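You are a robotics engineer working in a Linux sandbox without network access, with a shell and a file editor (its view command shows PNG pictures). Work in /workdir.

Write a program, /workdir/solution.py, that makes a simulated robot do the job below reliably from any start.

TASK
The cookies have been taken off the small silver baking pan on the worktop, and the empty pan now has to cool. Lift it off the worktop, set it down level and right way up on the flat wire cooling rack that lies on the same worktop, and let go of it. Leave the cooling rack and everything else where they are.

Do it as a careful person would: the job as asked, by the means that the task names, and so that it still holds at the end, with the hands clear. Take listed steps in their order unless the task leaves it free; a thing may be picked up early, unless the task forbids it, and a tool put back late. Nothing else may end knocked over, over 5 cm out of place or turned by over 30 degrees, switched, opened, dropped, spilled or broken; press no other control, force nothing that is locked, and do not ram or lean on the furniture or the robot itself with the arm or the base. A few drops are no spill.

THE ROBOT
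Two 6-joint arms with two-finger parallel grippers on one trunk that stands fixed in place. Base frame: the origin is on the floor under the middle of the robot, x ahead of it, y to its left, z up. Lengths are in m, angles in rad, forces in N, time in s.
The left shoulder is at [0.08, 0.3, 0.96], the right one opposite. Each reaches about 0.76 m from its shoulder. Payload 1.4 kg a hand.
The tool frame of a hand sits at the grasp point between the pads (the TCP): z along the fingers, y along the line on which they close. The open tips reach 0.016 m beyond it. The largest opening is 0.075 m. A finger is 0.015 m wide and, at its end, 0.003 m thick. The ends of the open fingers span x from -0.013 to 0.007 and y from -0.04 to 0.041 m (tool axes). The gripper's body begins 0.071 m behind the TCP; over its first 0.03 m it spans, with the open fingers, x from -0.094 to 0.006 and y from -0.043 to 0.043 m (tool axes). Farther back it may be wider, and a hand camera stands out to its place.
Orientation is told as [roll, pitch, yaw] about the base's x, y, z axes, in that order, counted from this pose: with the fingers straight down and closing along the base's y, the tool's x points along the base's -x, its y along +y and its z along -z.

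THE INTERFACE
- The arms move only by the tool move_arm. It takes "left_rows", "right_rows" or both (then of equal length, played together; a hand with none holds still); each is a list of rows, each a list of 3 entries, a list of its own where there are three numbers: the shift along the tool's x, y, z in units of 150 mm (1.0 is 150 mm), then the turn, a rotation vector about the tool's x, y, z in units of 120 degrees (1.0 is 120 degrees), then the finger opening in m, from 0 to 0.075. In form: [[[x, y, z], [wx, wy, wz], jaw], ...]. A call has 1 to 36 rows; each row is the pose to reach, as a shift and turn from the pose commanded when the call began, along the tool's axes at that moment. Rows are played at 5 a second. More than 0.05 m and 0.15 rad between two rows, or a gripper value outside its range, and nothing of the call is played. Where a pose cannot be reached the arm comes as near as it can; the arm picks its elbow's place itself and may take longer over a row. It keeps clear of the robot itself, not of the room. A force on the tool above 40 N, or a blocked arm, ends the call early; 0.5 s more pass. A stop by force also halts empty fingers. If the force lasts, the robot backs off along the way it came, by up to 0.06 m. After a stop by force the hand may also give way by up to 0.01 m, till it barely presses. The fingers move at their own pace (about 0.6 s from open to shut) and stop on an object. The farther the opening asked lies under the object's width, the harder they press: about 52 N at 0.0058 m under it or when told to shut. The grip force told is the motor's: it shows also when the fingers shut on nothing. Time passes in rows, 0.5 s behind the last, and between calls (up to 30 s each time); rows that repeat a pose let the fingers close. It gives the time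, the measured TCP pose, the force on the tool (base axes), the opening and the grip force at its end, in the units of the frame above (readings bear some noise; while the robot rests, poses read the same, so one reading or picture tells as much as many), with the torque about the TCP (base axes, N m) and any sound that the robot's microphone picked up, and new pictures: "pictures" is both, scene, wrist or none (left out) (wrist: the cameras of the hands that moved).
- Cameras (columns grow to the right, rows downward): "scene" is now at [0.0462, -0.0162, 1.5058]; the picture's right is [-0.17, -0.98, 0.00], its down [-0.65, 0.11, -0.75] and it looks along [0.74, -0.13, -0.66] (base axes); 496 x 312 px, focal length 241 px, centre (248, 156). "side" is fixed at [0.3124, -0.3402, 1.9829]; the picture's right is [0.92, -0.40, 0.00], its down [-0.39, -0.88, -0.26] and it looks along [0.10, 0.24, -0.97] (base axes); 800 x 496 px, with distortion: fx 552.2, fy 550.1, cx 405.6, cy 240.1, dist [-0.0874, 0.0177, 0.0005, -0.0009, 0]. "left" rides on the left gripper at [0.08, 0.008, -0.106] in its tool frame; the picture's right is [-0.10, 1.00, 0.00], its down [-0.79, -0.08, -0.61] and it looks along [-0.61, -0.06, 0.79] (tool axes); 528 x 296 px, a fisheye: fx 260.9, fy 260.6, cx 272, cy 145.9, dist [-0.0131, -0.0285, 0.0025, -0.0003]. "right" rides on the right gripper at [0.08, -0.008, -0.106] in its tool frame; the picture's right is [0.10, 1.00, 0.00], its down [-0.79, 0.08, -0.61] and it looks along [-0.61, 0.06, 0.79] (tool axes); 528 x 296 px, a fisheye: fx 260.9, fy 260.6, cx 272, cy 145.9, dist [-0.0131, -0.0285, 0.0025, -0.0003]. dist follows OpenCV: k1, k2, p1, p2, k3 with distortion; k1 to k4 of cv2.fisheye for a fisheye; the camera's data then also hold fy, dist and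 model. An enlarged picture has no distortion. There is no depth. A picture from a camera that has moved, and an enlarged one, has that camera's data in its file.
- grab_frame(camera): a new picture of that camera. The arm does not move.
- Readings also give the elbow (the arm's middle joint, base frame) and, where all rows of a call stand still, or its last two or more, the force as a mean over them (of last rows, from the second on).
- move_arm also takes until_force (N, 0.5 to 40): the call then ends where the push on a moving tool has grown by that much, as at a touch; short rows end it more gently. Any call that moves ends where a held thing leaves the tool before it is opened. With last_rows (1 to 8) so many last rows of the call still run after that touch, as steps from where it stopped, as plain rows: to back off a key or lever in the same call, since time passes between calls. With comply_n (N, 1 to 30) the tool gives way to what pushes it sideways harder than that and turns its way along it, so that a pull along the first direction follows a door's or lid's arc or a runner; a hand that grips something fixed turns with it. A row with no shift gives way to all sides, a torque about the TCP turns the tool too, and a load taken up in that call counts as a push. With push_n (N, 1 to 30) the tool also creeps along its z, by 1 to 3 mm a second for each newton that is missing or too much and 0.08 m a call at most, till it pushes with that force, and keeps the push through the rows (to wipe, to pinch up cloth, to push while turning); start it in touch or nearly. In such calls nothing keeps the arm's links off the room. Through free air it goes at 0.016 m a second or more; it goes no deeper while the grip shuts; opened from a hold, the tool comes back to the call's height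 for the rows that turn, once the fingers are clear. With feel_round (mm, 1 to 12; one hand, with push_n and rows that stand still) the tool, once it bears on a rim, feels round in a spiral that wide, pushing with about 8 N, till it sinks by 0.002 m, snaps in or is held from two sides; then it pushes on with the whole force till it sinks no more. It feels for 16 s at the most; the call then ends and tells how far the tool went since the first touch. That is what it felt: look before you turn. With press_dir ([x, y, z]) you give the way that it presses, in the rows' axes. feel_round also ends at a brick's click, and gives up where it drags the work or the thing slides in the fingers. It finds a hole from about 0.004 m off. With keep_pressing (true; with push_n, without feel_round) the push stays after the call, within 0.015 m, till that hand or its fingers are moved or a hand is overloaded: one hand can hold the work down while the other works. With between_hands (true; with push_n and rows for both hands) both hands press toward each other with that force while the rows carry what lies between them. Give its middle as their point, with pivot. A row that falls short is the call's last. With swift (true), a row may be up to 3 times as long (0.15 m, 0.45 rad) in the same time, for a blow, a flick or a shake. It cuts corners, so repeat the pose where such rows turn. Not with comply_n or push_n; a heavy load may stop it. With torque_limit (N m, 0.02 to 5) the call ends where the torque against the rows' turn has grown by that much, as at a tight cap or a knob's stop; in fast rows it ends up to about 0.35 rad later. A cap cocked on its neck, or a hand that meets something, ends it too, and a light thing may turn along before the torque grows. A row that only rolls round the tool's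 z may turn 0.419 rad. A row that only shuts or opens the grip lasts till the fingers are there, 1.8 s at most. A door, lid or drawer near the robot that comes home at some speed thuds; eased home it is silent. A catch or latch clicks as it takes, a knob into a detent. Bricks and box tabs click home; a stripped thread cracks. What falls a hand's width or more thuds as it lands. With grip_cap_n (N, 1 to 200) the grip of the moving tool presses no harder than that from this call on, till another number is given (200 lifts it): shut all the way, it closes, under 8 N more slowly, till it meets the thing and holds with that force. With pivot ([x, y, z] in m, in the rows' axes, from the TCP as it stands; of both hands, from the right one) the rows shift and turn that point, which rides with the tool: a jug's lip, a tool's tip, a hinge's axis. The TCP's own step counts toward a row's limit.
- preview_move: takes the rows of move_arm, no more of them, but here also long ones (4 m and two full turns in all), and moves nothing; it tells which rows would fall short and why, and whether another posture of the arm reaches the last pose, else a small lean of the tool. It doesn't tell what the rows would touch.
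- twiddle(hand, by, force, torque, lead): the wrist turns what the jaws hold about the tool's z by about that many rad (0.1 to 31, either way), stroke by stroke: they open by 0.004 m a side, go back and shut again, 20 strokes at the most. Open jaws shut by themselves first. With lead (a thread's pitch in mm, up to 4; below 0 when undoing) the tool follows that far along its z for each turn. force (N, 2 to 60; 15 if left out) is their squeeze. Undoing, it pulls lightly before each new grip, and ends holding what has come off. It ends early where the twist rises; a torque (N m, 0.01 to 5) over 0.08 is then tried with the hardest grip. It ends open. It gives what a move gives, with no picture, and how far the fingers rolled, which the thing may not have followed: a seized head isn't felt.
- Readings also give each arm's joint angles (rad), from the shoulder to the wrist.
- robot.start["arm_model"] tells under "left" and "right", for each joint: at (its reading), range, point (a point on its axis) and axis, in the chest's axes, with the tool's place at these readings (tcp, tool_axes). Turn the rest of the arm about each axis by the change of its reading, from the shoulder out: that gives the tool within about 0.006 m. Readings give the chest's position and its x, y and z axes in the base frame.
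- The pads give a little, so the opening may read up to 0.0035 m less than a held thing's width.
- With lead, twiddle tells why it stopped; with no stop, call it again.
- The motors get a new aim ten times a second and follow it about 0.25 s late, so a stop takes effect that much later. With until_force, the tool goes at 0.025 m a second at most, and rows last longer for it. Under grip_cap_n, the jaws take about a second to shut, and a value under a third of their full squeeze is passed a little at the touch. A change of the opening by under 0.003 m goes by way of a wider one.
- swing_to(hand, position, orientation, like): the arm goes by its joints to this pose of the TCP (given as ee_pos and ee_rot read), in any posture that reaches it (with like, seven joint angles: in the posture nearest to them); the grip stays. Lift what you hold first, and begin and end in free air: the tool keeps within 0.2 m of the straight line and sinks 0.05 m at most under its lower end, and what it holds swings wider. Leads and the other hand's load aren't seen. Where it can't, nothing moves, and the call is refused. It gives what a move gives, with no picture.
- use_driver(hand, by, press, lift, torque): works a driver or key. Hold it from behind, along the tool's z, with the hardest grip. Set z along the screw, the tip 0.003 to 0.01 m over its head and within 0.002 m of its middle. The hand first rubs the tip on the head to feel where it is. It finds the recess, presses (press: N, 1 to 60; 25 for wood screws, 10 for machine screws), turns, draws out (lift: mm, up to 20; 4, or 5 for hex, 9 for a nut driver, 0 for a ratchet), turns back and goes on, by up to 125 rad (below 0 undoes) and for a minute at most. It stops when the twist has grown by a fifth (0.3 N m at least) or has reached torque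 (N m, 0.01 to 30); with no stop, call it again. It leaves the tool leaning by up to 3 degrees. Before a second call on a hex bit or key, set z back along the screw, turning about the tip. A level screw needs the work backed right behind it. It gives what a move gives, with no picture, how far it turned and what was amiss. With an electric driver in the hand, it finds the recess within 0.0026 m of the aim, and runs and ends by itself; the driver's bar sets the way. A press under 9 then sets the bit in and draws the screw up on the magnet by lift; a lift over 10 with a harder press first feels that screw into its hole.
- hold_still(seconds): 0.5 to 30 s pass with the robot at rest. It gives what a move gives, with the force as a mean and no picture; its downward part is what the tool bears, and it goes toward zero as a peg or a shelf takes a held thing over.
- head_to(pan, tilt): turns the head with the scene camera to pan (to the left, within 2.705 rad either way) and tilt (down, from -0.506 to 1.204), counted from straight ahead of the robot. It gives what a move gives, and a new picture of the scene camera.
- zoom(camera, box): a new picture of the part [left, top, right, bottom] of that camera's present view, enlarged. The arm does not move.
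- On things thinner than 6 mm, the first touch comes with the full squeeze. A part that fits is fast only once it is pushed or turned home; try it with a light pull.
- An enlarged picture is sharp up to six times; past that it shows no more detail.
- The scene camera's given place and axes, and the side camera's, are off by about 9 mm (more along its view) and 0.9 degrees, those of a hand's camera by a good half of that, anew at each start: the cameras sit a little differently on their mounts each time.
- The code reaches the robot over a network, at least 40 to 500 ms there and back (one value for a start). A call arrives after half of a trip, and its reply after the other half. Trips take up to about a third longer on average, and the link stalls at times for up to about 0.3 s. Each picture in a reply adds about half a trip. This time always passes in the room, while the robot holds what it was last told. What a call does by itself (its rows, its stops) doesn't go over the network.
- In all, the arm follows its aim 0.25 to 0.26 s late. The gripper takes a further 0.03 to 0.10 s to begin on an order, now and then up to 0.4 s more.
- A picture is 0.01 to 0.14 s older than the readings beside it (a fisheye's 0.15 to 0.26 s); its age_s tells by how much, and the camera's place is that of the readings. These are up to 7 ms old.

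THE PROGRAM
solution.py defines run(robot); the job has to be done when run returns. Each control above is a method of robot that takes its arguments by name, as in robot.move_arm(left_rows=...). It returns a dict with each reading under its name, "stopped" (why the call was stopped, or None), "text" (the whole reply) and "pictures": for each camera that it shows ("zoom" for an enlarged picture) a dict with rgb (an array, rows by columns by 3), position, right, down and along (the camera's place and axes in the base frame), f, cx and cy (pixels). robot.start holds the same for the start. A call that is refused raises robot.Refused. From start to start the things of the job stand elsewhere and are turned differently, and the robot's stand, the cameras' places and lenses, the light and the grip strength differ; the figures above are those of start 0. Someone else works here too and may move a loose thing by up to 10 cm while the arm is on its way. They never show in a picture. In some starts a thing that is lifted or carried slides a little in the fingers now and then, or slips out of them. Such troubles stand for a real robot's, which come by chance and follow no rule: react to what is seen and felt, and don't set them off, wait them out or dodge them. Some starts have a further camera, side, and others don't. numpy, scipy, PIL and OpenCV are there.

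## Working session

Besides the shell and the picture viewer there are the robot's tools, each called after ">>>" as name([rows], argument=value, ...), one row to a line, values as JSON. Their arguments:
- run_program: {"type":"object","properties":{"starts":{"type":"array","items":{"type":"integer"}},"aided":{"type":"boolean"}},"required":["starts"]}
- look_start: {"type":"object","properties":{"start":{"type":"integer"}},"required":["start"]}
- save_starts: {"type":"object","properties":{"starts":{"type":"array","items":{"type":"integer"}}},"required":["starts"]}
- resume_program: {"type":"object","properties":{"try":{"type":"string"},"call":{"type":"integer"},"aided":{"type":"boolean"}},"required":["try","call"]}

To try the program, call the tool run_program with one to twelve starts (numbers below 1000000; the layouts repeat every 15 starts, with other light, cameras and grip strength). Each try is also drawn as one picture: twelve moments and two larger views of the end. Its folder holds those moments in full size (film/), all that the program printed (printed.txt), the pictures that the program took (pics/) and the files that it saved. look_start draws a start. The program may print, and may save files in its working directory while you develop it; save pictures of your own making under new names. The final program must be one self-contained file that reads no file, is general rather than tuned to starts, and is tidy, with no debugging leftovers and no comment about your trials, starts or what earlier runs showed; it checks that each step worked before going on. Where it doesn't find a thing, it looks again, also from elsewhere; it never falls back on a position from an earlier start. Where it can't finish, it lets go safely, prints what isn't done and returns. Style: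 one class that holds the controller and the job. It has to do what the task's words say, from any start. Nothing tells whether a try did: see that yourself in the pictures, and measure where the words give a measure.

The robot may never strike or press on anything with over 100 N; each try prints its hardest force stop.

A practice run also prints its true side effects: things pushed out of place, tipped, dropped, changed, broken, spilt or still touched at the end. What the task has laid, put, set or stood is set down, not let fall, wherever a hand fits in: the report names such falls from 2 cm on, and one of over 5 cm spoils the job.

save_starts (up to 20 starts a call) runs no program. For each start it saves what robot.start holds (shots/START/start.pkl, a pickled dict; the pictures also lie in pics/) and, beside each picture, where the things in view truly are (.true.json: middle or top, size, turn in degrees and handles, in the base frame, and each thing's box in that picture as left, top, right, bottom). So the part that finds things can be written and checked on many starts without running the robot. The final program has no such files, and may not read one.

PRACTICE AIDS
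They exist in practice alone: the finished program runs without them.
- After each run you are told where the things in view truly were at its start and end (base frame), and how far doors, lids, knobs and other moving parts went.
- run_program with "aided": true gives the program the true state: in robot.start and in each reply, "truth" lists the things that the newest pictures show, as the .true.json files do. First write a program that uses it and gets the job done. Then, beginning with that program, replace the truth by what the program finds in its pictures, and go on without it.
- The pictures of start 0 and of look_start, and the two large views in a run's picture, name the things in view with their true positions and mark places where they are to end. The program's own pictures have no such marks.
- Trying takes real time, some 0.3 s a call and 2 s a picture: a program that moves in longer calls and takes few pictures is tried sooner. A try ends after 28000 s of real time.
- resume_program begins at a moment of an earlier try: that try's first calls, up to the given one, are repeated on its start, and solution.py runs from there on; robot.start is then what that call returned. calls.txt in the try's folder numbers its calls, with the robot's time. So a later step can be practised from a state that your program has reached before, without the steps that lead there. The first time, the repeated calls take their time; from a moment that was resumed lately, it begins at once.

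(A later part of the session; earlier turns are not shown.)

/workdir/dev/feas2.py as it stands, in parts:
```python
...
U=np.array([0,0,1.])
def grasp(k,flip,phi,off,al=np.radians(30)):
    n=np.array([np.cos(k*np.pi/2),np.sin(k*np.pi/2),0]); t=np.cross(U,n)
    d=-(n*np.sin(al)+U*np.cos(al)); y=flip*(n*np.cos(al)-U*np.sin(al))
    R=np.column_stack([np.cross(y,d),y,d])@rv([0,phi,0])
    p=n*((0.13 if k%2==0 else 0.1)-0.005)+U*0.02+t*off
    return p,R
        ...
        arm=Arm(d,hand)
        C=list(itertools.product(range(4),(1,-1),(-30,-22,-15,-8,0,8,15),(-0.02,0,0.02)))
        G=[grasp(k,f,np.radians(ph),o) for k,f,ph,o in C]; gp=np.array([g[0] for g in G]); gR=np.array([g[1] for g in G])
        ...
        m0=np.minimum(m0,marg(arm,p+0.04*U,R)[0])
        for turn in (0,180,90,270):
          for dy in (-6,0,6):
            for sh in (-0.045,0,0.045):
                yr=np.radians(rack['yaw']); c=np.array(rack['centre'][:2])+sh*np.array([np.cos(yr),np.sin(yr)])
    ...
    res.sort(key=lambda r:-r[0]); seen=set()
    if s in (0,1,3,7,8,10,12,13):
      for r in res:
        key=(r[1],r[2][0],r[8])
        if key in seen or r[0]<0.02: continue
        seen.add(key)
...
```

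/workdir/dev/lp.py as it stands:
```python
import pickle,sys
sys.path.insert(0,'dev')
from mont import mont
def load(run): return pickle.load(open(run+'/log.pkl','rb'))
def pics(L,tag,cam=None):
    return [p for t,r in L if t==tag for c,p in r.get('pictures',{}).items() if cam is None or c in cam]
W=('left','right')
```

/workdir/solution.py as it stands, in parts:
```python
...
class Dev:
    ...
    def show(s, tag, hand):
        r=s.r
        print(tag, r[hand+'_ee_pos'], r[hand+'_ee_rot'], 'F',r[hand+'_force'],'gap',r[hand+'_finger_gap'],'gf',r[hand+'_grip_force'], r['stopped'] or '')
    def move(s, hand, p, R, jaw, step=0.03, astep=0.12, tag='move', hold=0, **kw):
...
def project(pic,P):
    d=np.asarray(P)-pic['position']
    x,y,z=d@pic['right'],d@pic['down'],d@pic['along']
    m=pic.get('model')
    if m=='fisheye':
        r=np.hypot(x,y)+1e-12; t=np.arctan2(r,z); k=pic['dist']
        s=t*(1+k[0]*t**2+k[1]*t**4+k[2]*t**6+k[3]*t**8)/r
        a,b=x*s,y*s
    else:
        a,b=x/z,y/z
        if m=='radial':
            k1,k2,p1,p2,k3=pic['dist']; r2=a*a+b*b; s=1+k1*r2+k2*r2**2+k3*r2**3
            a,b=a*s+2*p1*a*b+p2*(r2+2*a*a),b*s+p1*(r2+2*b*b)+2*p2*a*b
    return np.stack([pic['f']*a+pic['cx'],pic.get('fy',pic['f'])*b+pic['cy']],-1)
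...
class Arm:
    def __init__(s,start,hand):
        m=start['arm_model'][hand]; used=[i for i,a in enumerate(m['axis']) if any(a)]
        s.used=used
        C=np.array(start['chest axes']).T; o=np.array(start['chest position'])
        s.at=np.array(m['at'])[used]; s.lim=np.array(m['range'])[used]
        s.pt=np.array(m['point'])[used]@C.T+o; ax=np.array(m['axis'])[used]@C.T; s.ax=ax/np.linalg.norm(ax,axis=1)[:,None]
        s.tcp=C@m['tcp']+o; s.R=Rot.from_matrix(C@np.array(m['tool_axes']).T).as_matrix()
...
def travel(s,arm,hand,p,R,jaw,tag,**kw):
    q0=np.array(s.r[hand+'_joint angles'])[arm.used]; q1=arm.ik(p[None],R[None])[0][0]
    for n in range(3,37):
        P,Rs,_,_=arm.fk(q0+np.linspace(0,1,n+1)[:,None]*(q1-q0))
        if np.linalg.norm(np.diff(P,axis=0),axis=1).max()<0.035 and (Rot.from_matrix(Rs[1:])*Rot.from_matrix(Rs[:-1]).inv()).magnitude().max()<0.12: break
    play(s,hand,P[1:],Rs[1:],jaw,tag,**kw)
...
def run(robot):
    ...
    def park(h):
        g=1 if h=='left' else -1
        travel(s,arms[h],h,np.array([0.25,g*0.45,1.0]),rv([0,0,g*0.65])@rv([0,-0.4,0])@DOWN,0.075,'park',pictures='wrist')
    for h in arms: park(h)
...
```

View /workdir/pics/m0.png

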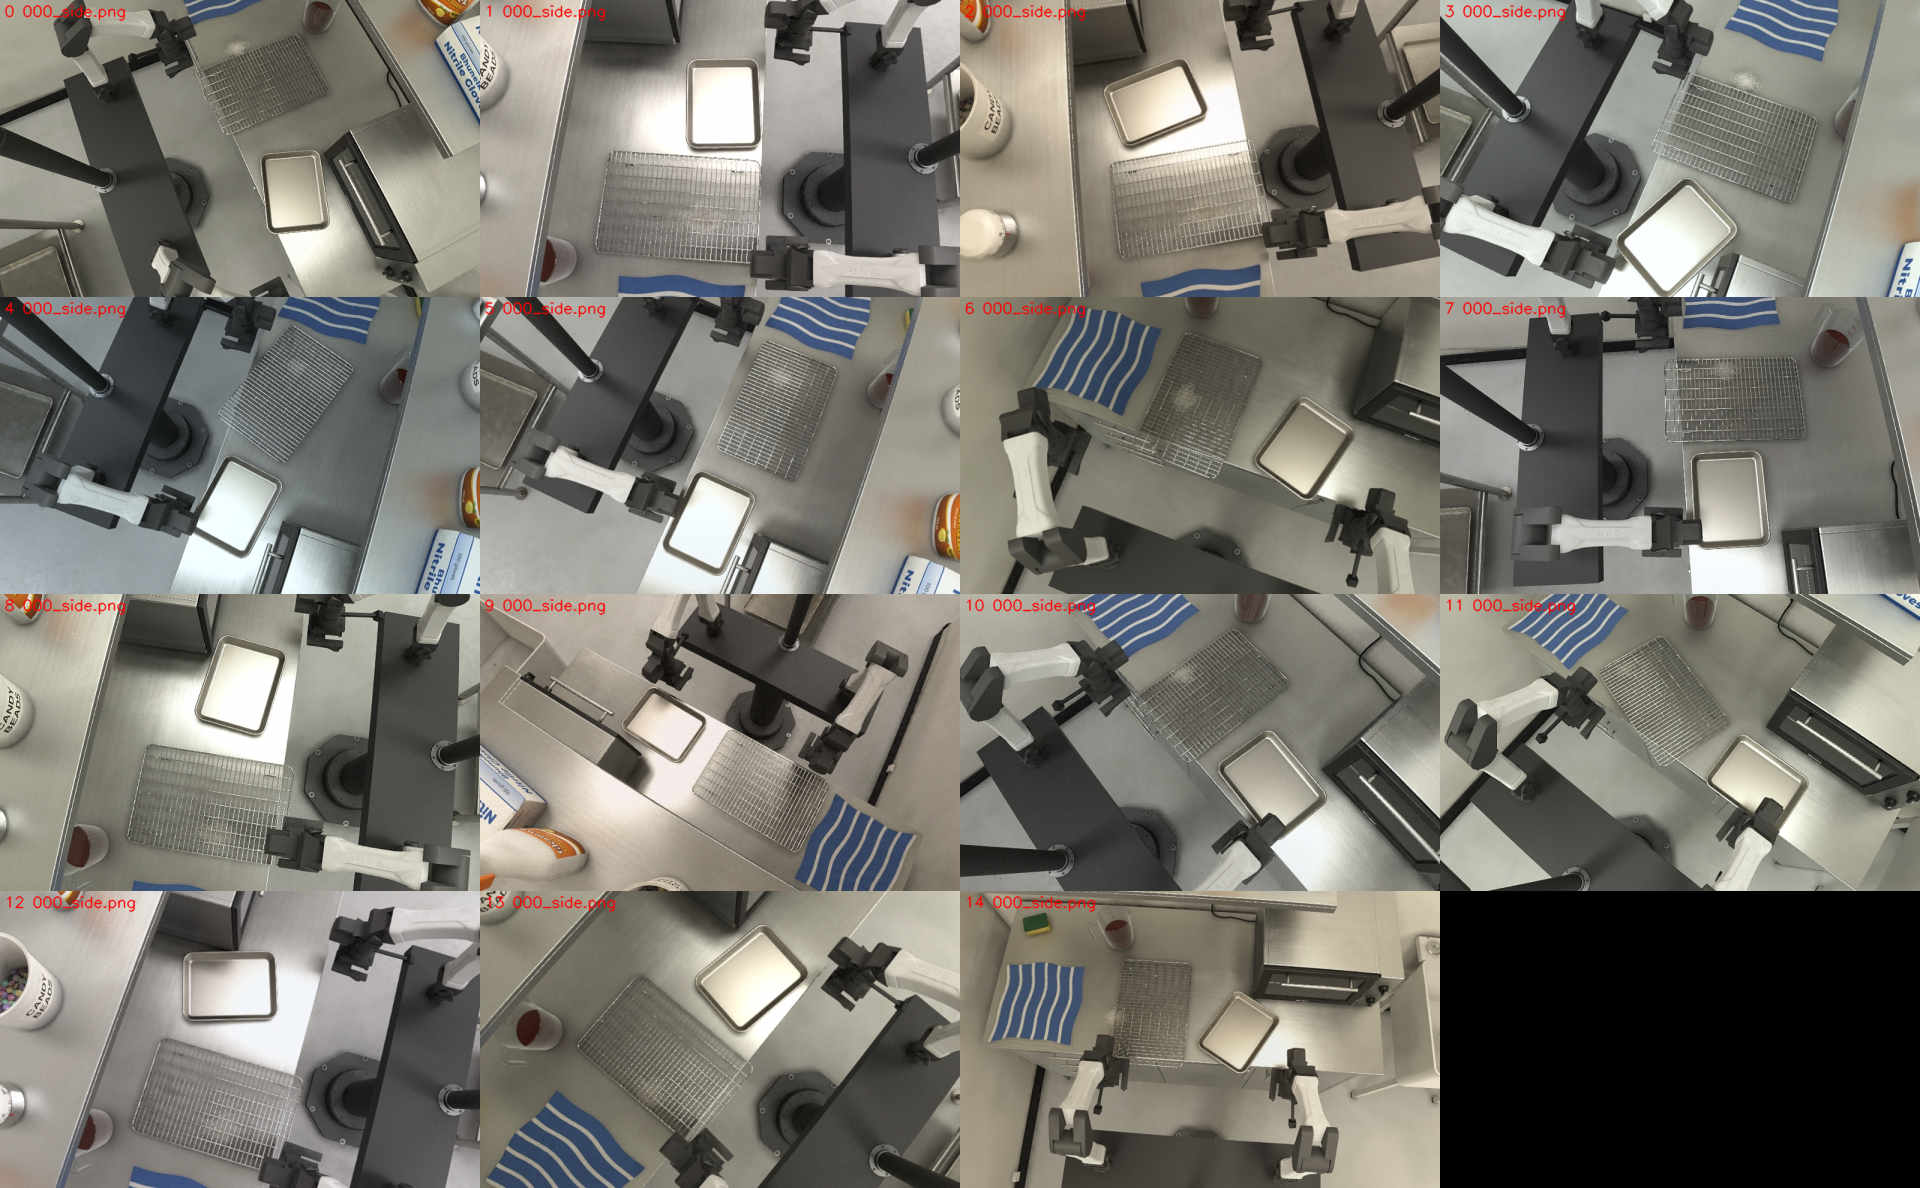

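```bash
cd /workdir && python3 - <<'E'
import pickle,numpy as np
d=pickle.load(open('shots/0/start.pkl','rb'))
m=d['arm_model']['right']
for k in m: print(k,m[k])
E
sed -e 's/al=np.radians(30)/al=np.radians(48)/' -e 's/if s in (0,1,3,7,8,10,12,13):/if 1:/' -e 's/(-0.02,0,0.02)/(0,)/' -e 's/if key in seen or r\[0\]<0.02/if key in seen or r[0]<0.02 or r[8]/' -e 's/for turn in (0,180,90,270)/for turn in (0,180)/' -e 's/(-0.045,0,0.045)/(-0.03,0,0.03)/' dev/feas2.py > dev/feas3.py && python3 dev/feas3.py
```

```text
at [-0.79081, 0.45431, 0.0, 1.64305, 1.03899, 1.56853, -0.78627]
range [[-2.58309, 3.01942], [-1.53589, 2.05949], [0.0, 0.0], [0.03491, 3.05433], [-1.53589, 1.53589], [0.03491, 3.10669], [-2.05949, 2.05949]]
point [[0.06, -0.3, -0.0409], [0.0741, -0.3142, 0.0], [0.0741, -0.3142, 0.0], [0.1556, -0.3966, 0.2372], [0.3257, -0.5686, 0.1659], [0.3538, -0.597, 0.0922], [0.3262, -0.569, 0.0566]]
axis [[0.0, 0.0, 1.0], [0.7109, 0.7033, 0.0], [0.0, 0.0, 0.0], [0.7109, 0.7033, 0.0], [0.7109, 0.7033, 0.0], [-0.7033, 0.7109, -0.0052], [0.0053, -0.0021, -1.0]]
slides [False, False, False, False, False, False, False]
tcp [0.2829, -0.569, -0.0746]
tool_axes [[-1.0, 0.0045, -0.0053], [0.0045, 1.0, -0.0021], [0.0053, -0.0021, -1.0]]
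0 [0.521, -0.295] 71.0 [0.59, 0.09] 0.0
    along right long flip -1 phi -8 off 0.00 normal 161 rot 103 sh -0.03  m 0.06 0.43 [ 0.23 -0.14  2.45  0.14  2.11  2.  ] [0.32 0.94 0.73 0.89 0.91 0.69]
1 [0.528, -0.103] -85.0 [0.619, 0.18] 0.0
    along left short flip 1 phi 0 off 0.00 normal 95 rot 79 sh -0.03  m 0.42 0.44 [0.3  0.93 0.91 0.9  0.81 0.55] [ 0.17 -0.08  2.25  0.13  1.62  1.62]
2 [0.655, -0.119] -166.0 [0.599, 0.165] 1.0
    along right short flip 1 phi -8 off 0.00 normal -166 rot -7 sh -0.03  m 0.58 0.58 [ 0.38  0.29  2.02 -0.01  1.54 -1.48] [ 1.06  0.87  0.88  0.7   2.11 -0.9 ]
    along left long flip 1 phi -30 off 0.00 normal 104 rot -19 sh -0.03  m 0.55 0.69 [0.41 0.94 0.99 0.27 1.36 1.  ] [-0.18  0.77  1.05  0.83  0.72  0.2 ]
    along left short flip -1 phi -30 off 0.00 normal -166 rot -19 sh -0.03  m 0.36 0.61 [ 0.9   1.02  0.84  0.39  1.96 -0.85] [ 0.25 -0.15  2.33  0.07  1.17 -1.45]
3 [0.543, -0.168] 64.0 [0.59, 0.143] 0.0
    along left long flip 1 phi -8 off 0.00 normal 154 rot -58 sh -0.03  m 0.18 0.15 [0.88 0.6  1.54 0.26 2.02 1.88] [-0.13  1.01  0.57  1.39  0.74  0.11]
4 [0.519, -0.227] 81.0 [0.554, 0.163] -108.0
    along right short flip -1 phi -30 off 0.00 normal -99 rot -15 sh -0.03  m 0.69 0.81 [-0.41  0.47  1.71  0.46  0.72  0.21] [0.66 0.53 1.52 0.14 1.71 1.25]
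    along left long flip -1 phi -22 off 0.00 normal 171 rot -3 sh 0.03  m 0.63 0.58 [ 1.09  0.89  1.06  0.34  1.91 -0.96] [ 0.35 -0.09  2.26  0.11  1.29 -1.48]
    along right long flip 1 phi -22 off 0.00 normal 171 rot -3 sh 0.03  m 0.54 0.52 [ 0.35 -0.16  2.51 -0.11  1.58 -1.24] [ 1.05  0.91  0.82  0.67  2.14 -0.71]
    along left short flip 1 phi -30 off 0.00 normal 81 rot -3 sh 0.03  m 0.66 0.48 [0.54 0.88 1.09 0.29 1.15 0.83] [-0.17  0.87  0.84  1.06  0.67  0.03]
5 [0.53, -0.298] 89.0 [0.591, 0.107] -90.0
    along right long flip 1 phi 0 off 0.00 normal 179 rot 7 sh 0.03  m 0.57 0.74 [ 0.2  -0.13  2.48 -0.04  1.73 -1.43] [ 0.91  0.78  1.04  0.66  2.14 -0.96]
    along left short flip 1 phi -30 off 0.00 normal 89 rot -5 sh 0.00  m 0.42 0.53 [0.68 1.   0.89 0.32 1.37 1.  ] [-0.11  0.9   0.83  0.88  0.74  0.26]
    along right short flip -1 phi -30 off 0.00 normal -91 rot -5 sh -0.03  m 0.33 0.93 [-0.53  0.86  1.03  1.05  0.63 -0.17] [0.4  0.7  1.23 0.29 1.24 0.9 ]
6 [0.532, -0.114] 163.0 [0.56, 0.214] -2.0
    along right long flip -1 phi -30 off 0.00 normal -107 rot 9 sh -0.03  m 1.00 0.95 [-0.03  0.27  2.06 -0.03  1.06  0.74] [0.66 0.7  1.25 0.24 1.48 1.08]
    along left short flip -1 phi 0 off 0.00 normal 163 rot 21 sh 0.03  m 1.00 0.88 [ 1.05  0.55  1.6   0.3   2.1  -1.01] [ 0.48  0.05  2.11  0.23  1.97 -1.18]
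    along right short flip 1 phi -30 off 0.00 normal 163 rot 21 sh -0.03  m 0.74 0.89 [ 0.77  0.07  2.31 -0.15  1.9  -0.9 ] [ 1.11  0.73  1.19  0.3   1.88 -0.92]
    along left long flip 1 phi -30 off 0.00 normal 73 rot 15 sh -0.03  m 0.57 0.65 [0.37 0.9  1.02 0.46 0.92 0.58] [-0.3   0.61  1.29  0.81  0.69  0.1 ]
7 [0.534, -0.229] -91.0 [0.575, 0.061] -2.0
    along right long flip -1 phi 0 off 0.00 normal 179 rot 83 sh -0.03  m 0.40 0.36 [ 0.12 -0.13  2.48 -0.05  1.67  1.66] [0.27 0.98 0.66 1.09 0.82 0.58]
    along left short flip 1 phi -15 off 0.00 normal 89 rot 83 sh 0.00  m 0.04 0.07 [0.52 1.07 0.69 0.65 1.05 0.83] [0.66 0.11 2.01 0.37 2.19 1.99]
8 [0.565, -0.095] 82.0 [0.59, 0.238] 0.0
    along left short flip 1 phi -30 off 0.00 normal 82 rot 92 sh 0.03  m 0.74 0.36 [0.28 0.83 1.17 0.36 0.97 0.64] [0.26 0.04 2.12 0.21 2.2  1.7 ]
    along left long flip -1 phi -30 off 0.00 normal 172 rot 92 sh -0.03  m 0.93 0.23 [ 0.83  0.5   1.75 -0.06  1.59 -1.13] [0.57 1.04 0.53 1.3  2.5  0.09]
9 [0.53, -0.221] -92.0 [0.555, 0.184] 90.0
    along left short flip 1 phi -30 off 0.00 normal 88 rot 8 sh -0.03  m 0.85 0.76 [0.56 0.79 1.26 0.18 1.26 0.92] [-0.22  0.49  1.52  0.51  0.8   0.38]
    along left long flip -1 phi -30 off 0.00 normal 178 rot 2 sh -0.03  m 0.66 0.73 [ 1.08  0.89  1.09  0.25  1.88 -0.92] [ 0.35 -0.07  2.27  0.01  1.32 -1.33]
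    along right short flip -1 phi -30 off 0.00 normal -92 rot -4 sh -0.03  m 0.65 1.12 [-0.38  0.63  1.44  0.66  0.68  0.09] [0.46 0.59 1.42 0.21 1.29 0.94]
    along right long flip 1 phi -15 off 0.00 normal 178 rot 8 sh -0.03  m 0.59 0.77 [ 0.33 -0.12  2.47 -0.08  1.59 -1.33] [ 1.    0.78  1.07  0.51  1.98 -0.96]
10 [0.532, -0.213] -93.0 [0.59, 0.102] 0.0
    along right long flip -1 phi -8 off 0.00 normal 177 rot 87 sh -0.03  m 0.23 0.38 [ 0.3  -0.11  2.44  0.04  1.97  1.83] [0.35 0.97 0.68 0.9  0.92 0.72]
    along left short flip 1 phi -22 off 0.00 normal 87 rot 87 sh 0.03  m 0.57 0.10 [0.51 0.91 1.01 0.42 1.1  0.83] [0.56 0.22 1.88 0.41 2.27 1.96]
11 [0.504, -0.248] -90.0 [0.552, 0.147] 71.0
    along right short flip -1 phi -30 off 0.00 normal -90 rot -25 sh -0.03  m 0.57 0.86 [-0.46  0.65  1.4   0.82  0.65 -0.08] [0.56 0.31 1.84 0.04 1.64 1.2 ]
    along left short flip 1 phi -30 off 0.00 normal 90 rot -13 sh -0.03  m 0.96 0.51 [0.64 0.74 1.36 0.11 1.35 0.99] [-0.14  0.86  0.87  1.03  0.68  0.05]
    along right long flip 1 phi -30 off 0.00 normal -180 rot -19 sh -0.03  m 0.46 0.72 [ 0.03 -0.26  2.59 -0.04  1.07 -1.55] [ 1.04  0.81  1.02  0.49  2.13 -0.68]
    along left long flip -1 phi -30 off 0.00 normal -180 rot -13 sh -0.03  m 0.41 0.55 [ 1.15  1.    0.88  0.38  1.96 -0.85] [ 0.31 -0.07  2.25  0.09  1.11 -1.51]
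12 [0.654, -0.121] 18.0 [0.59, 0.196] 0.0
    along left long flip 1 phi -30 off 0.00 normal 108 rot -18 sh -0.03  m 0.66 0.69 [0.44 0.89 1.09 0.22 1.44 1.06] [-0.25  0.66  1.24  0.73  0.73  0.23]
    along right short flip 1 phi -15 off 0.00 normal -162 rot -12 sh -0.03  m 0.46 0.52 [ 0.28  0.27  2.03  0.01  1.28 -1.6 ] [ 1.08  0.91  0.82  0.65  2.04 -0.9 ]
13 [0.549, -0.145] 80.0 [0.59, 0.163] 0.0
    along left short flip 1 phi -30 off 0.00 normal 80 rot 94 sh 0.03  m 0.67 0.15 [0.38 0.87 1.1  0.36 1.01 0.69] [0.47 0.16 1.96 0.39 2.34 1.91]
14 [0.534, -0.127] 149.0 [0.59, 0.187] 0.0
    along right short flip 1 phi -30 off 0.00 normal 149 rot 37 sh -0.03  m 0.96 1.02 [ 0.83  0.23  2.1  -0.    2.13 -0.68] [ 1.02  0.66  1.32  0.23  1.77 -1.  ]
    along left short flip -1 phi 15 off 0.00 normal 149 rot 25 sh -0.03  m 0.88 0.88 [ 1.03  0.57  1.63  0.28  2.17 -1.18] [ 0.59  0.03  2.15  0.28  2.17 -1.18]
    along right long flip -1 phi -30 off 0.00 normal -121 rot 25 sh -0.03  m 0.79 0.85 [ 0.03  0.12  2.26 -0.17  1.29  0.95] [0.57 0.76 1.15 0.3  1.38 1.01]
```

```bash
cd /workdir && cat > dev/main.py <<'E'
"""Lift the small baking pan off the worktop and set it down level on the cooling rack.

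Poses are 4 x 4 matrices in the base frame. The pan's origin is the middle of its underside,
the rack's the middle of its top; x runs along the long side of each.
"""
import itertools

import cv2
import numpy as np
from scipy.ndimage import gaussian_filter1d
from scipy.spatial.transform import Rotation

UP = np.array([0.0, 0.0, 1.0])
HANDS = {"left": 1, "right": -1}

WORKTOP = 0.91
RACK_HALF, RACK_HEIGHT, WIRE_PITCH = np.array([0.20, 0.13]), 0.018, 0.0126
RIM_HALF, RIM_CORNER, RIM_HEIGHT = np.array([0.1278, 0.0978]), 0.0278, 0.0228
FLOOR_HALF, FLOOR_CORNER, FLOOR_HEIGHT = np.array([0.113, 0.0825]), 0.012, 0.0015
WALL_SLOPE = np.radians(30)

# The pinched rim acts as a hinge: the fingers go in at one angle to the pan's upright, and
# the lifted pan sinks until its wall rests on the lower fingertip at a larger one.
GRIP_ANGLE, HANG_ANGLE, HANG_LIMIT = np.radians([37, 48, 62])
CLEARANCE, NOSE_UP = 0.018, np.radians(1.5)

# Edge of one shut finger as its camera sees it, and the hand's outermost points (tool frame).
FINGER = np.array([[4.8, 17.3, -32.4], [4.8, 10.6, -17.4], [4.8, 6.4, -2.4], [6.3, 2.5, 13.6],
                   [6.3, 0, 13.6], [-6.6, 0, 13.6], [-22.2, 0.4, -4.4], [-37.2, 0.5, -27.4]]) / 1000
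HULL = np.array([[x, side * y, z] for side in (1, -1) for x, y, z in (
    (0, 0.04, 0.016), (-0.094, 0.043, -0.071), (0.006, 0.043, -0.071), (0.10, 0.025, -0.11),
    (-0.09, 0.04, -0.2), (0, 0.04, -0.2))])

CELL = 0.002  # of a top view
BIN = 0.0005  # of a brightness profile across an edge


def frame(shift=(0, 0, 0), turn=(0, 0, 0)):
    """Pose(s) from shift(s) and rotation vector(s)."""
    shift, turn = np.broadcast_arrays(np.asarray(shift, float), np.asarray(turn, float))
    pose = np.zeros(shift.shape[:-1] + (4, 4))
    pose[..., :3, :3] = Rotation.from_rotvec(turn.reshape(-1, 3).copy()).as_matrix().reshape(turn.shape + (3,))
    pose[..., :3, 3] = shift
    pose[..., 3, 3] = 1
    return pose


def between(start, end):
    """Shift and rotation vector, in base axes, that lead from one pose to another."""
    turn = end[..., :3, :3] @ np.swapaxes(start[..., :3, :3], -1, -2)
    return end[..., :3, 3] - start[..., :3, 3], Rotation.from_matrix(turn).as_rotvec()


def apply(pose, points):
    return points @ np.swapaxes(pose[..., :3, :3], -1, -2) + pose[..., None, :3, 3]


def unit(vectors):
    return vectors / np.linalg.norm(vectors, axis=-1, keepdims=True)


def heading(pose):
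    return np.arctan2(pose[1, 0], pose[0, 0])


def tilt(pose):
    return np.arccos(min(1.0, pose[2, 2]))


class PanToRack:
    """Finds pan and rack with the head, and grips, carries and lands the pan by a hand's camera."""

    def __init__(self, robot):
        self.robot = robot
        self.now = robot.start
        self.scene = robot.start["pictures"]["scene"]
        self.random = np.random.default_rng(0)
        self.rim = self.outline(RIM_HALF, RIM_CORNER, RIM_HEIGHT)
        self.floor = self.outline(FLOOR_HALF, FLOOR_CORNER, FLOOR_HEIGHT)
        self.aim = {hand: self.tool(hand)[:3, :3] for hand in HANDS}
        self.mount = {hand: self.camera_offset(hand) for hand in HANDS}
        self.hand = None  # the hand at work
        self.wall = None  # the gripped point of the rim in the pan's frame, x outward
        self.twist = None  # the tool in the frame of the fingers' way in
        self.pan = None  # the pan as last seen
        self.held = None  # the pan in the tool's frame while it is gripped

    # ---------------------------------------------------------------- the job

    def run(self):
        trouble = "the pan does not lie level and wholly on the rack"
        try:
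            for attempts_left in range(7, -1, -1):
                for hand in HANDS:
                    self.park(hand)
                pan, rack = self.survey()
                spare = self.room_on_rack(pan, rack)
                if spare > 0 or (spare > -0.012 and attempts_left < 4):
                    print("Done: the pan lies level on the cooling rack and the hands are clear.")
                    return
                if attempts_left:
                    self.choose_grip(pan, rack)
                    try:
                        self.transfer(pan, rack)
                    except (RuntimeError, self.robot.Refused) as error:
                        print(f"Starting afresh: {error}.")
                    finally:
                        self.let_go()
        except (RuntimeError, self.robot.Refused) as error:
            trouble = error
        print(f"Not done: the pan has not been set down on the cooling rack as asked ({trouble}).")

    def transfer(self, pan, rack):
        """Grip the pan and bring it to just above its place on the rack."""
        self.approach(pan)
        self.pinch()
        # Head and arm disagree a little on where things are; the pan was seen by both.
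        offset = self.pan[:3, 3] - pan[:3, 3]
        offset[:2] *= min(1, 0.03 / np.linalg.norm(offset[:2]))
        offset[2] = self.pan[2, 3] - self.resting_height(pan, rack)
        to_arm = frame(offset)
        self.lift((to_arm @ rack)[2, 3] + CLEARANCE)
        for leg in range(4):
            seen = self.check_rack(rack, np.linalg.inv(to_arm) @ self.pan)
            if leg and seen is rack:
                break
            rack = seen
            self.carry(to_arm @ rack)
        self.bear(frame(UP * (0.006 - CLEARANCE)) @ self.upright(self.pan, (to_arm @ rack)[2, 3] + CLEARANCE), 1)

    def room_on_rack(self, pan, rack):
        """How far the rim stays inside the rack's edge; minus infinity unless the pan is level."""
        if tilt(pan) > np.radians(3.5):
            return -np.inf
        rim = apply(np.linalg.inv(rack) @ pan, self.rim[0].reshape(-1, 3))
        return (RACK_HALF - np.abs(rim[:, :2])).min()

    def resting_height(self, pan, rack):
        """Height of the pan's middle as it lies on the worktop, on the rack or aslant on both."""
        base = apply(pan, self.floor[0].reshape(-1, 3))
        over_rack = (np.abs(apply(np.linalg.inv(rack), base)[:, :2]) < RACK_HALF - 0.005).all(1)
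        return WORKTOP + (over_rack * RACK_HEIGHT - (base[:, 2] - base[:, 2].mean())).max()

    # ---------------------------------------------------------------- handling the pan

    def grip_pose(self, angle=GRIP_ANGLE, back=0.0):
        """The tool in the pan's frame, astride the rim or drawn back from it."""
        return self.wall @ frame(turn=(0, angle, 0)) @ frame(UP * back) @ self.twist

    def fingers(self):
        """The fingers' angle to the pan, and how far they are outside, along and back from the rim."""
        way = np.linalg.inv(self.pan @ self.wall) @ self.tool(self.hand) @ np.linalg.inv(self.twist)
        return (np.arctan2(way[0, 2], way[2, 2]), *(way[:3, 3] @ way[:3, :3]))

    def approach(self, pan):
        """Close in on the rim, looking for it anew after every step."""
        self.pan = pan
        self.travel(self.hand, frame(UP * 0.02) @ pan @ self.grip_pose(back=0.09), 0.075, "wrist")
        self.sight(pan, 0.018, 0.05)
        for back, jaw, slack in ((0.07, 0.075, 0.012), (0.045, 0.05, 0.007), (0.028, 0.03, 0.003)):
            for _ in range(5):
                self.glide(self.pan @ self.grip_pose(back=back), jaw, 0.015)
                self.sight(self.pan, 0.008, 0.025)
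                _, outside, along, _ = self.fingers()
                if abs(outside) < slack and abs(along) < 2 * slack:
                    break
        if abs(outside) > 0.008 or abs(along) > 0.015:
            raise RuntimeError("the hand does not line up with the rim")

    def pinch(self):
        """Slide the fingers down both sides of the wall as far as they go, and shut them."""
        hand, stalls = self.hand, 0
        for _ in range(12):
            back = self.fingers()[3]
            if back < -0.004 or stalls == 2:
                break
            before = self.tool(hand)
            step = 0.008 if back > 0.01 else 0.004
            self.glide(self.pan @ self.grip_pose(back=back - step), 0.022 if back > 0.008 else 0.016, 0.004)
            self.sight(self.pan, 0.004, 0.015)
            stalls += between(before, self.tool(hand))[0] @ before[:3, 2] < 0.3 * step
        if self.fingers()[3] > 0.008:
            raise RuntimeError("the fingers do not get down the pan's wall")
        self.drive(hand, np.array([self.tool(hand)] * 4), 0.0, "wrist")
        if not self.gripping():
            raise RuntimeError("the fingers shut without the rim between them")
        self.held = np.linalg.inv(self.tool(hand)) @ self.pan
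        self.sight(self.pan, 0.004, 0.02)

    def gripping(self):
        return 0.003 < self.now[self.hand + "_finger_gap"] < 0.014

    def upright(self, pan, height):
        """The pan at this height and level, but for its free side a little up."""
        return frame((*pan[:2, 3], height), UP * heading(pan)) @ self.hinge(NOSE_UP)

    def hinge(self, angle):
        """A turn of the pan about the gripped rim that raises its free side."""
        return self.wall @ frame(turn=(0, angle, 0)) @ np.linalg.inv(self.wall)

    def lift(self, height):
        """Raise the pan straight up, turning the hand as the pan settles in the fingers."""
        start = self.pan
        for share in (0.35, 0.7):
            goal = self.upright(start, start[2, 3] + share * (height - start[2, 3]))
            self.glide(goal @ self.hinge((HANG_ANGLE - GRIP_ANGLE) / 2) @ np.linalg.inv(self.held), 0.0, 0.006)
            self.check_hold(0.07)
        if not self.bear(self.upright(start, height), 6):
            raise RuntimeError("the pan does not come up level")

    def carry(self, rack):
        """Take the pan over the rack in short steps, each from a checked height."""
        start = frame((*self.pan[:2, 3], rack[2, 3] + CLEARANCE), UP * heading(self.pan))
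        _, end = self.choose_place(start, rack, np.linalg.inv(self.held))
        path = self.route(start, end, 100)
        travelled = np.linalg.norm(np.diff(apply(path, self.rim[0][:, 0]), axis=0), axis=2).max(1).cumsum()
        for mark in np.linspace(0, travelled[-1], int(travelled[-1] / 0.05) + 2)[1:]:
            goal = path[np.searchsorted(travelled, mark - 1e-9) + 1] @ self.hinge(NOSE_UP)
            if not self.bear(goal, 4):
                raise RuntimeError("the pan cannot be kept level and clear of the rack")
        self.bear(goal, 2, 0.005)

    def bear(self, goal, tries, slack=0.025):
        """Steer the held pan to a pose; tells whether it has got there, high and level enough."""
        for _ in range(tries):
            self.glide(goal @ np.linalg.inv(self.held), 0.0, 0.012)
            self.check_hold(0.04)
            base = self.floor[0][:, 0]
            sag = apply(goal, base)[:, 2].min() - apply(self.pan, base)[:, 2].min()
            shift, turn = between(self.pan, goal)
            if sag < 0.006 and np.hypot(*turn[:2]) < 0.05 and np.hypot(*shift[:2]) < slack:
                return True
        return sag < 0.01 and np.hypot(*shift[:2]) < 0.04

    def check_hold(self, doubt):
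        if not self.gripping():
            raise RuntimeError("the pan has slipped out of the fingers")
        self.sight(self.tool(self.hand) @ self.held, 0.004, doubt)
        angle, _, along, back = self.fingers()
        if angle > HANG_LIMIT or back > 0.009 or abs(along) > 0.025:
            raise RuntimeError("the pan is sliding in the fingers")

    def set_down(self):
        """Lower the pan, easing the hand back to the angle it went in at, until it rests."""
        hand = self.hand
        level = frame(self.pan[:3, 3], UP * heading(self.pan)) @ self.wall
        level[:3, 3] = (self.pan @ self.wall)[:3, 3]
        goal = level @ np.linalg.inv(self.wall) @ self.grip_pose()
        goal[:3, 3] = self.tool(hand)[:3, 3]
        stalls = 0
        for step in range(20):
            goal[2, 3] = self.tool(hand)[2, 3] - 0.005
            shift, turn = between(self.tool(hand), goal)
            turn *= min(1, 0.04 / np.linalg.norm(turn))
            self.nudge(shift * (0.5, 0.5, 1), turn, 0.0)
            stalls = stalls + 1 if self.tool(hand)[2, 3] > goal[2, 3] + 0.0035 else 0
            if not self.gripping() or self.now["stopped"] or (stalls >= 2 and step >= 3):
                return

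    def let_go(self):
        """Set down what is held, open the fingers and draw them back out of the pan."""
        hand = self.hand
        if self.held is not None and self.gripping():
            self.set_down()
        self.held = None
        if self.now[hand + "_finger_gap"] < 0.015:
            self.drive(hand, np.array([self.tool(hand)] * 3), 0.018, strict=False)
        start = self.tool(hand)
        way_out = (start @ np.linalg.inv(self.twist))[:3, 2]
        for distance, jaw in ((0.02, 0.02), (0.045, 0.03), (0.09, 0.05)):
            self.nudge(start[:3, 3] + way_out * distance - self.tool(hand)[:3, 3], np.zeros(3), jaw)

    # ---------------------------------------------------------------- planning

    def choose_grip(self, pan, rack):
        """Pick the hand, the wall and the tool's lean that reach both the pan and the rack best."""
        start = frame((*pan[:2, 3], rack[2, 3] + CLEARANCE), UP * heading(pan))
        options = []
        for hand, side, flip, lean in itertools.product(HANDS, range(4), (1, -1), (0, 0.13, 0.26, 0.4)):
            self.hand = hand
            self.wall = frame(turn=UP * side * np.pi / 2) @ frame((RIM_HALF[side % 2], 0, RIM_HEIGHT))
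            self.twist = frame(turn=UP * flip * np.pi / 2) @ frame(turn=(0, np.pi - lean, 0))
            tools = np.array([pan @ self.grip_pose(), frame(UP * 0.02) @ pan @ self.grip_pose(back=0.09)])
            ease = self.solve(hand, tools)[1].min() + 0.05
            if ease > 0.06:
                worth, _ = self.choose_place(start, rack, self.grip_pose(HANG_ANGLE), ease)
                worth -= 0.12 * lean + (0.04 if side % 2 == 0 else 0) + self.intrusion(tools, pan, rack).max()
                options.append((worth, hand, self.wall, self.twist))
        if not options:
            raise RuntimeError("no hand reaches the pan")
        _, self.hand, self.wall, self.twist = max(options, key=lambda option: option[0])

    def choose_place(self, start, rack, grip, ease=np.inf):
        """The best end pose above the rack for this grip: lengthwise and central if the arm allows."""
        ends, costs = [], []
        for quarter, skew, slide in itertools.product(range(4), (0, -0.08, 0.08, -0.15, 0.15), (0, -0.03, 0.03)):
            end = rack @ frame((slide, 0, CLEARANCE), UP * (quarter * np.pi / 2 + skew))
            turn = np.linalg.norm(between(start, end)[1])
            if turn < 2.2 and not (quarter % 2 and skew):
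                ends.append(end)
                costs.append(0.22 * (quarter % 2) + 0.4 * abs(skew) + abs(slide) + 0.02 * turn)
        # The arm gives under the load, so the hand is sent to a steeper pose than it takes.
        tools = np.array([self.route(start, end, 5) for end in ends]) @ self.hinge(0.08) @ grip
        margins = self.solve(self.hand, tools.reshape(-1, 4, 4))[1].reshape(len(ends), -1).min(1)
        margins = np.minimum(margins, min(ease, 0.4))
        worth = margins - 2 * np.maximum(0.12 - margins, 0) - costs - self.intrusion(tools, start, rack).max(1)
        return worth.max(), ends[worth.argmax()]

    @staticmethod
    def route(start, end, count):
        """Poses from start to end: sideways first, turning and going ahead only near the rack."""
        shift, turn = between(start, end)
        share = np.linspace(0, 1, count)
        late = np.clip(1 - (1 - share) * max(1, abs(shift[1]) / 0.2), 0, 1)
        shares = np.stack([late if shift[0] > 0 else share, share, share], axis=1)
        return frame(start[:3, 3] + shares * shift, np.outer(heading(start) + late * turn[2], UP))

    @staticmethod
    def intrusion(tools, pan, rack):
        """Cost of a hand that reaches past pan and rack beside the rack, where other things may stand."""
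        points = apply(tools, HULL)
        aside = np.abs(points[..., 1] - rack[1, 3]) > np.abs(rack[1, :2]) @ RACK_HALF + 0.06
        return 5 * (aside * np.maximum(points[..., 0] - min(pan[0, 3], rack[0, 3]), 0)).max(-1)

    # ---------------------------------------------------------------- arm control

    def tool(self, hand):
        turn = Rotation.from_euler("xyz", self.now[hand + "_ee_rot"]).as_rotvec()
        return frame(self.now[hand + "_ee_pos"], turn) @ np.diag([-1.0, 1.0, -1.0, 1.0])

    def drive(self, hand, poses, jaw, pictures="none", strict=True):
        """Play poses as steps from the measured one, so that each call also makes up for the arm's sag."""
        shifts, turns = between(self.tool(hand), poses)
        aim = self.aim[hand]
        rows = [[(shift @ aim / 0.15).tolist(), (turn @ aim / np.radians(120)).tolist(), jaw]
                for shift, turn in zip(shifts, turns)]
        self.now = self.robot.move_arm(**{hand + "_rows": rows}, pictures=pictures)
        self.aim[hand] = frame(turn=turns[-1])[:3, :3] @ aim
        if self.now["stopped"]:
            self.aim[hand] = self.tool(hand)[:3, :3]
            if strict:
                raise RuntimeError(f"the arm was stopped ({self.now['stopped']})")

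    def line(self, shift, turn, step):
        """Poses that shift and turn the working hand evenly, and rest at the end."""
        here = self.tool(self.hand)
        count = int(np.clip(max(np.linalg.norm(shift) / step, np.linalg.norm(turn) / (4 * step)) + 1, 1, 35))
        shares = np.minimum(np.arange(1, count + 2) / count, 1)[:, None]
        return frame(here[:3, 3] + shares * shift, shares * turn) @ frame(-here[:3, 3]) @ here

    def glide(self, goal, jaw, step):
        self.drive(self.hand, self.line(*between(self.tool(self.hand), goal), step), jaw, "wrist")

    def nudge(self, shift, turn, jaw):
        self.drive(self.hand, self.line(shift, turn, 0.008), jaw, strict=False)

    def travel(self, hand, goal, jaw, pictures="none"):
        """Go far by turning the joints evenly, in an arch where the hand would come low."""
        start, end = self.angles(hand), self.solve(hand, goal[None])[0][0]
        for count in range(2, 36):
            shares = np.linspace(0, 1, count + 1)
            poses = self.forward(hand, start + np.outer(shares, end - start))[0]
            lowest = apply(poses, HULL)[..., 2].min(1)
            dip = max(0, min(lowest[0], lowest[-1]) - lowest.min())
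            poses[:, 2, 3] += min(1.5 * dip + 0.01, 0.1) * np.sin(np.pi * shares)
            shifts, turns = between(poses[:-1], poses[1:])
            if np.linalg.norm(shifts, axis=1).max() < 0.03 and np.linalg.norm(turns, axis=1).max() < 0.11:
                break
        self.drive(hand, np.concatenate([poses[1:], poses[-1:]]), jaw, pictures)

    def park(self, hand):
        """Take a hand off the worktop and out of the head's view."""
        side = HANDS[hand]
        goal = frame((0.25, side * 0.45, WORKTOP + 0.11), UP * side * 0.65) @ frame(turn=(0, np.pi - 0.4, 0))
        if np.linalg.norm(between(self.tool(hand), goal)[0]) > 0.04:
            self.travel(hand, goal, 0.075)

    def joints(self, hand, key):
        model = self.robot.start["arm_model"][hand]
        return np.array(model[key], float)[np.any(model["axis"], axis=1)]

    def angles(self, hand):
        moving = np.any(self.robot.start["arm_model"][hand]["axis"], axis=1)
        return np.array(self.now[hand + "_joint angles"])[moving]

    def forward(self, hand, angles):
        """Tool poses, joint points and joint axes for rows of joint angles."""
        start = self.robot.start
        model = start["arm_model"][hand]
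        pose = frame(start["chest position"], Rotation.from_matrix(np.transpose(start["chest axes"])).as_rotvec())
        pose = np.tile(pose, (len(angles), 1, 1))
        points, axes = [], []
        for point, axis, change in zip(self.joints(hand, "point"), unit(self.joints(hand, "axis")),
                                       (angles - self.joints(hand, "at")).T):
            points.append(apply(pose, point[None])[:, 0])
            axes.append(pose[:, :3, :3] @ axis)
            pose = pose @ frame(point, np.outer(change, axis)) @ frame(-point)
        tool = frame(model["tcp"], Rotation.from_matrix(np.transpose(model["tool_axes"])).as_rotvec())
        return pose @ tool, np.stack(points, 1), np.stack(axes, 1)

    def solve(self, hand, goals):
        """Joint angles for tool poses, and how far they stay from the limits (negative: out of reach)."""
        low, high = self.joints(hand, "range").T
        low[2] = 0.3  # the elbow stays bent
        angles = np.tile([0, 0.5, 1.4, 0.6, np.pi / 2, 0], (len(goals), 1))
        _, points, axes = self.forward(hand, angles[:1])
        reach = goals[:, :3, 3] - points[0, 0]
        angles[:, 0] = np.arctan2(reach[:, 1], reach[:, 0]) * np.sign(axes[0, 0, 2])
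        for _ in range(20):
            tools, points, axes = self.forward(hand, angles)
            shift, turn = between(tools, goals)
            error = np.hstack([shift, 0.2 * turn])
            slope = np.concatenate([np.cross(axes, tools[:, None, :3, 3] - points), 0.2 * axes], axis=2)
            step = np.linalg.solve(slope @ slope.swapaxes(1, 2) + 2e-4 * np.eye(6), slope @ error[..., None])[..., 0]
            step /= np.maximum(1, 2 * np.abs(step).max(1, keepdims=True))
            angles = np.clip(angles + step, low, high)
        miss = np.linalg.norm(error, axis=1)
        return angles, np.where(miss < 0.002, np.minimum(angles - low, high - angles).min(1), -10 * miss)

    # ---------------------------------------------------------------- looking

    def survey(self):
        """Find pan and rack, going through one view after another until both have been seen."""
        pan = rack = None
        for views in self.viewpoints():
            if pan is None:
                pan = self.find_pan(views)
            if rack is None:
                rack = self.find_rack(views, pan)
            if pan is not None and rack is not None:
                return pan, rack
        raise RuntimeError(f"the {'pan' if pan is None else 'cooling rack'} was not found")

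    def viewpoints(self):
        """Lists of (picture, image, place shown): from the head ahead and turned, then from each hand."""
        for pan_angle, middle in ((0, 0), (0.45, 0.4), (-0.45, -0.4), (0, 0.1)):
            self.now = self.robot.head_to(pan=pan_angle, tilt=0.85)
            self.scene = self.now["pictures"]["scene"]
            yield [self.close_up((0.6, middle + y, WORKTOP), 0.28) for y in (-0.26, 0, 0.26)]
        for hand, side in HANDS.items():
            self.travel(hand, frame((0.33, side * 0.15, WORKTOP + 0.22), (0, np.pi - 0.25, 0)), 0.075, "wrist")
            view = *self.hand_view(hand), np.array([0.6, side * 0.15, WORKTOP])
            self.park(hand)
            yield [view]

    def close_up(self, place, half):
        """An enlarged picture of a square of the worktop from the head."""
        corners = np.array(place) + half * np.array([[1, 1, 0], [1, -1, 0], [-1, 1, 0], [-1, -1, 0]])
        size = np.array(self.scene["rgb"].shape[1::-1])
        pixels = self.project(self.scene, corners)
        low = np.clip(pixels.min(0), 0, size - 60)
        high = np.clip(pixels.max(0), low + 60, size)
        picture = self.robot.zoom(camera="scene", box=[int(v) for v in (*low, *high)])["pictures"]["zoom"]
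        return picture, self.brightness(picture), np.array(place)

    def find_pan(self, views):
        found = [(*self.scan(view, WORKTOP + RIM_HEIGHT + RACK_HEIGHT / 2, self.rate_pan), view) for view in views]
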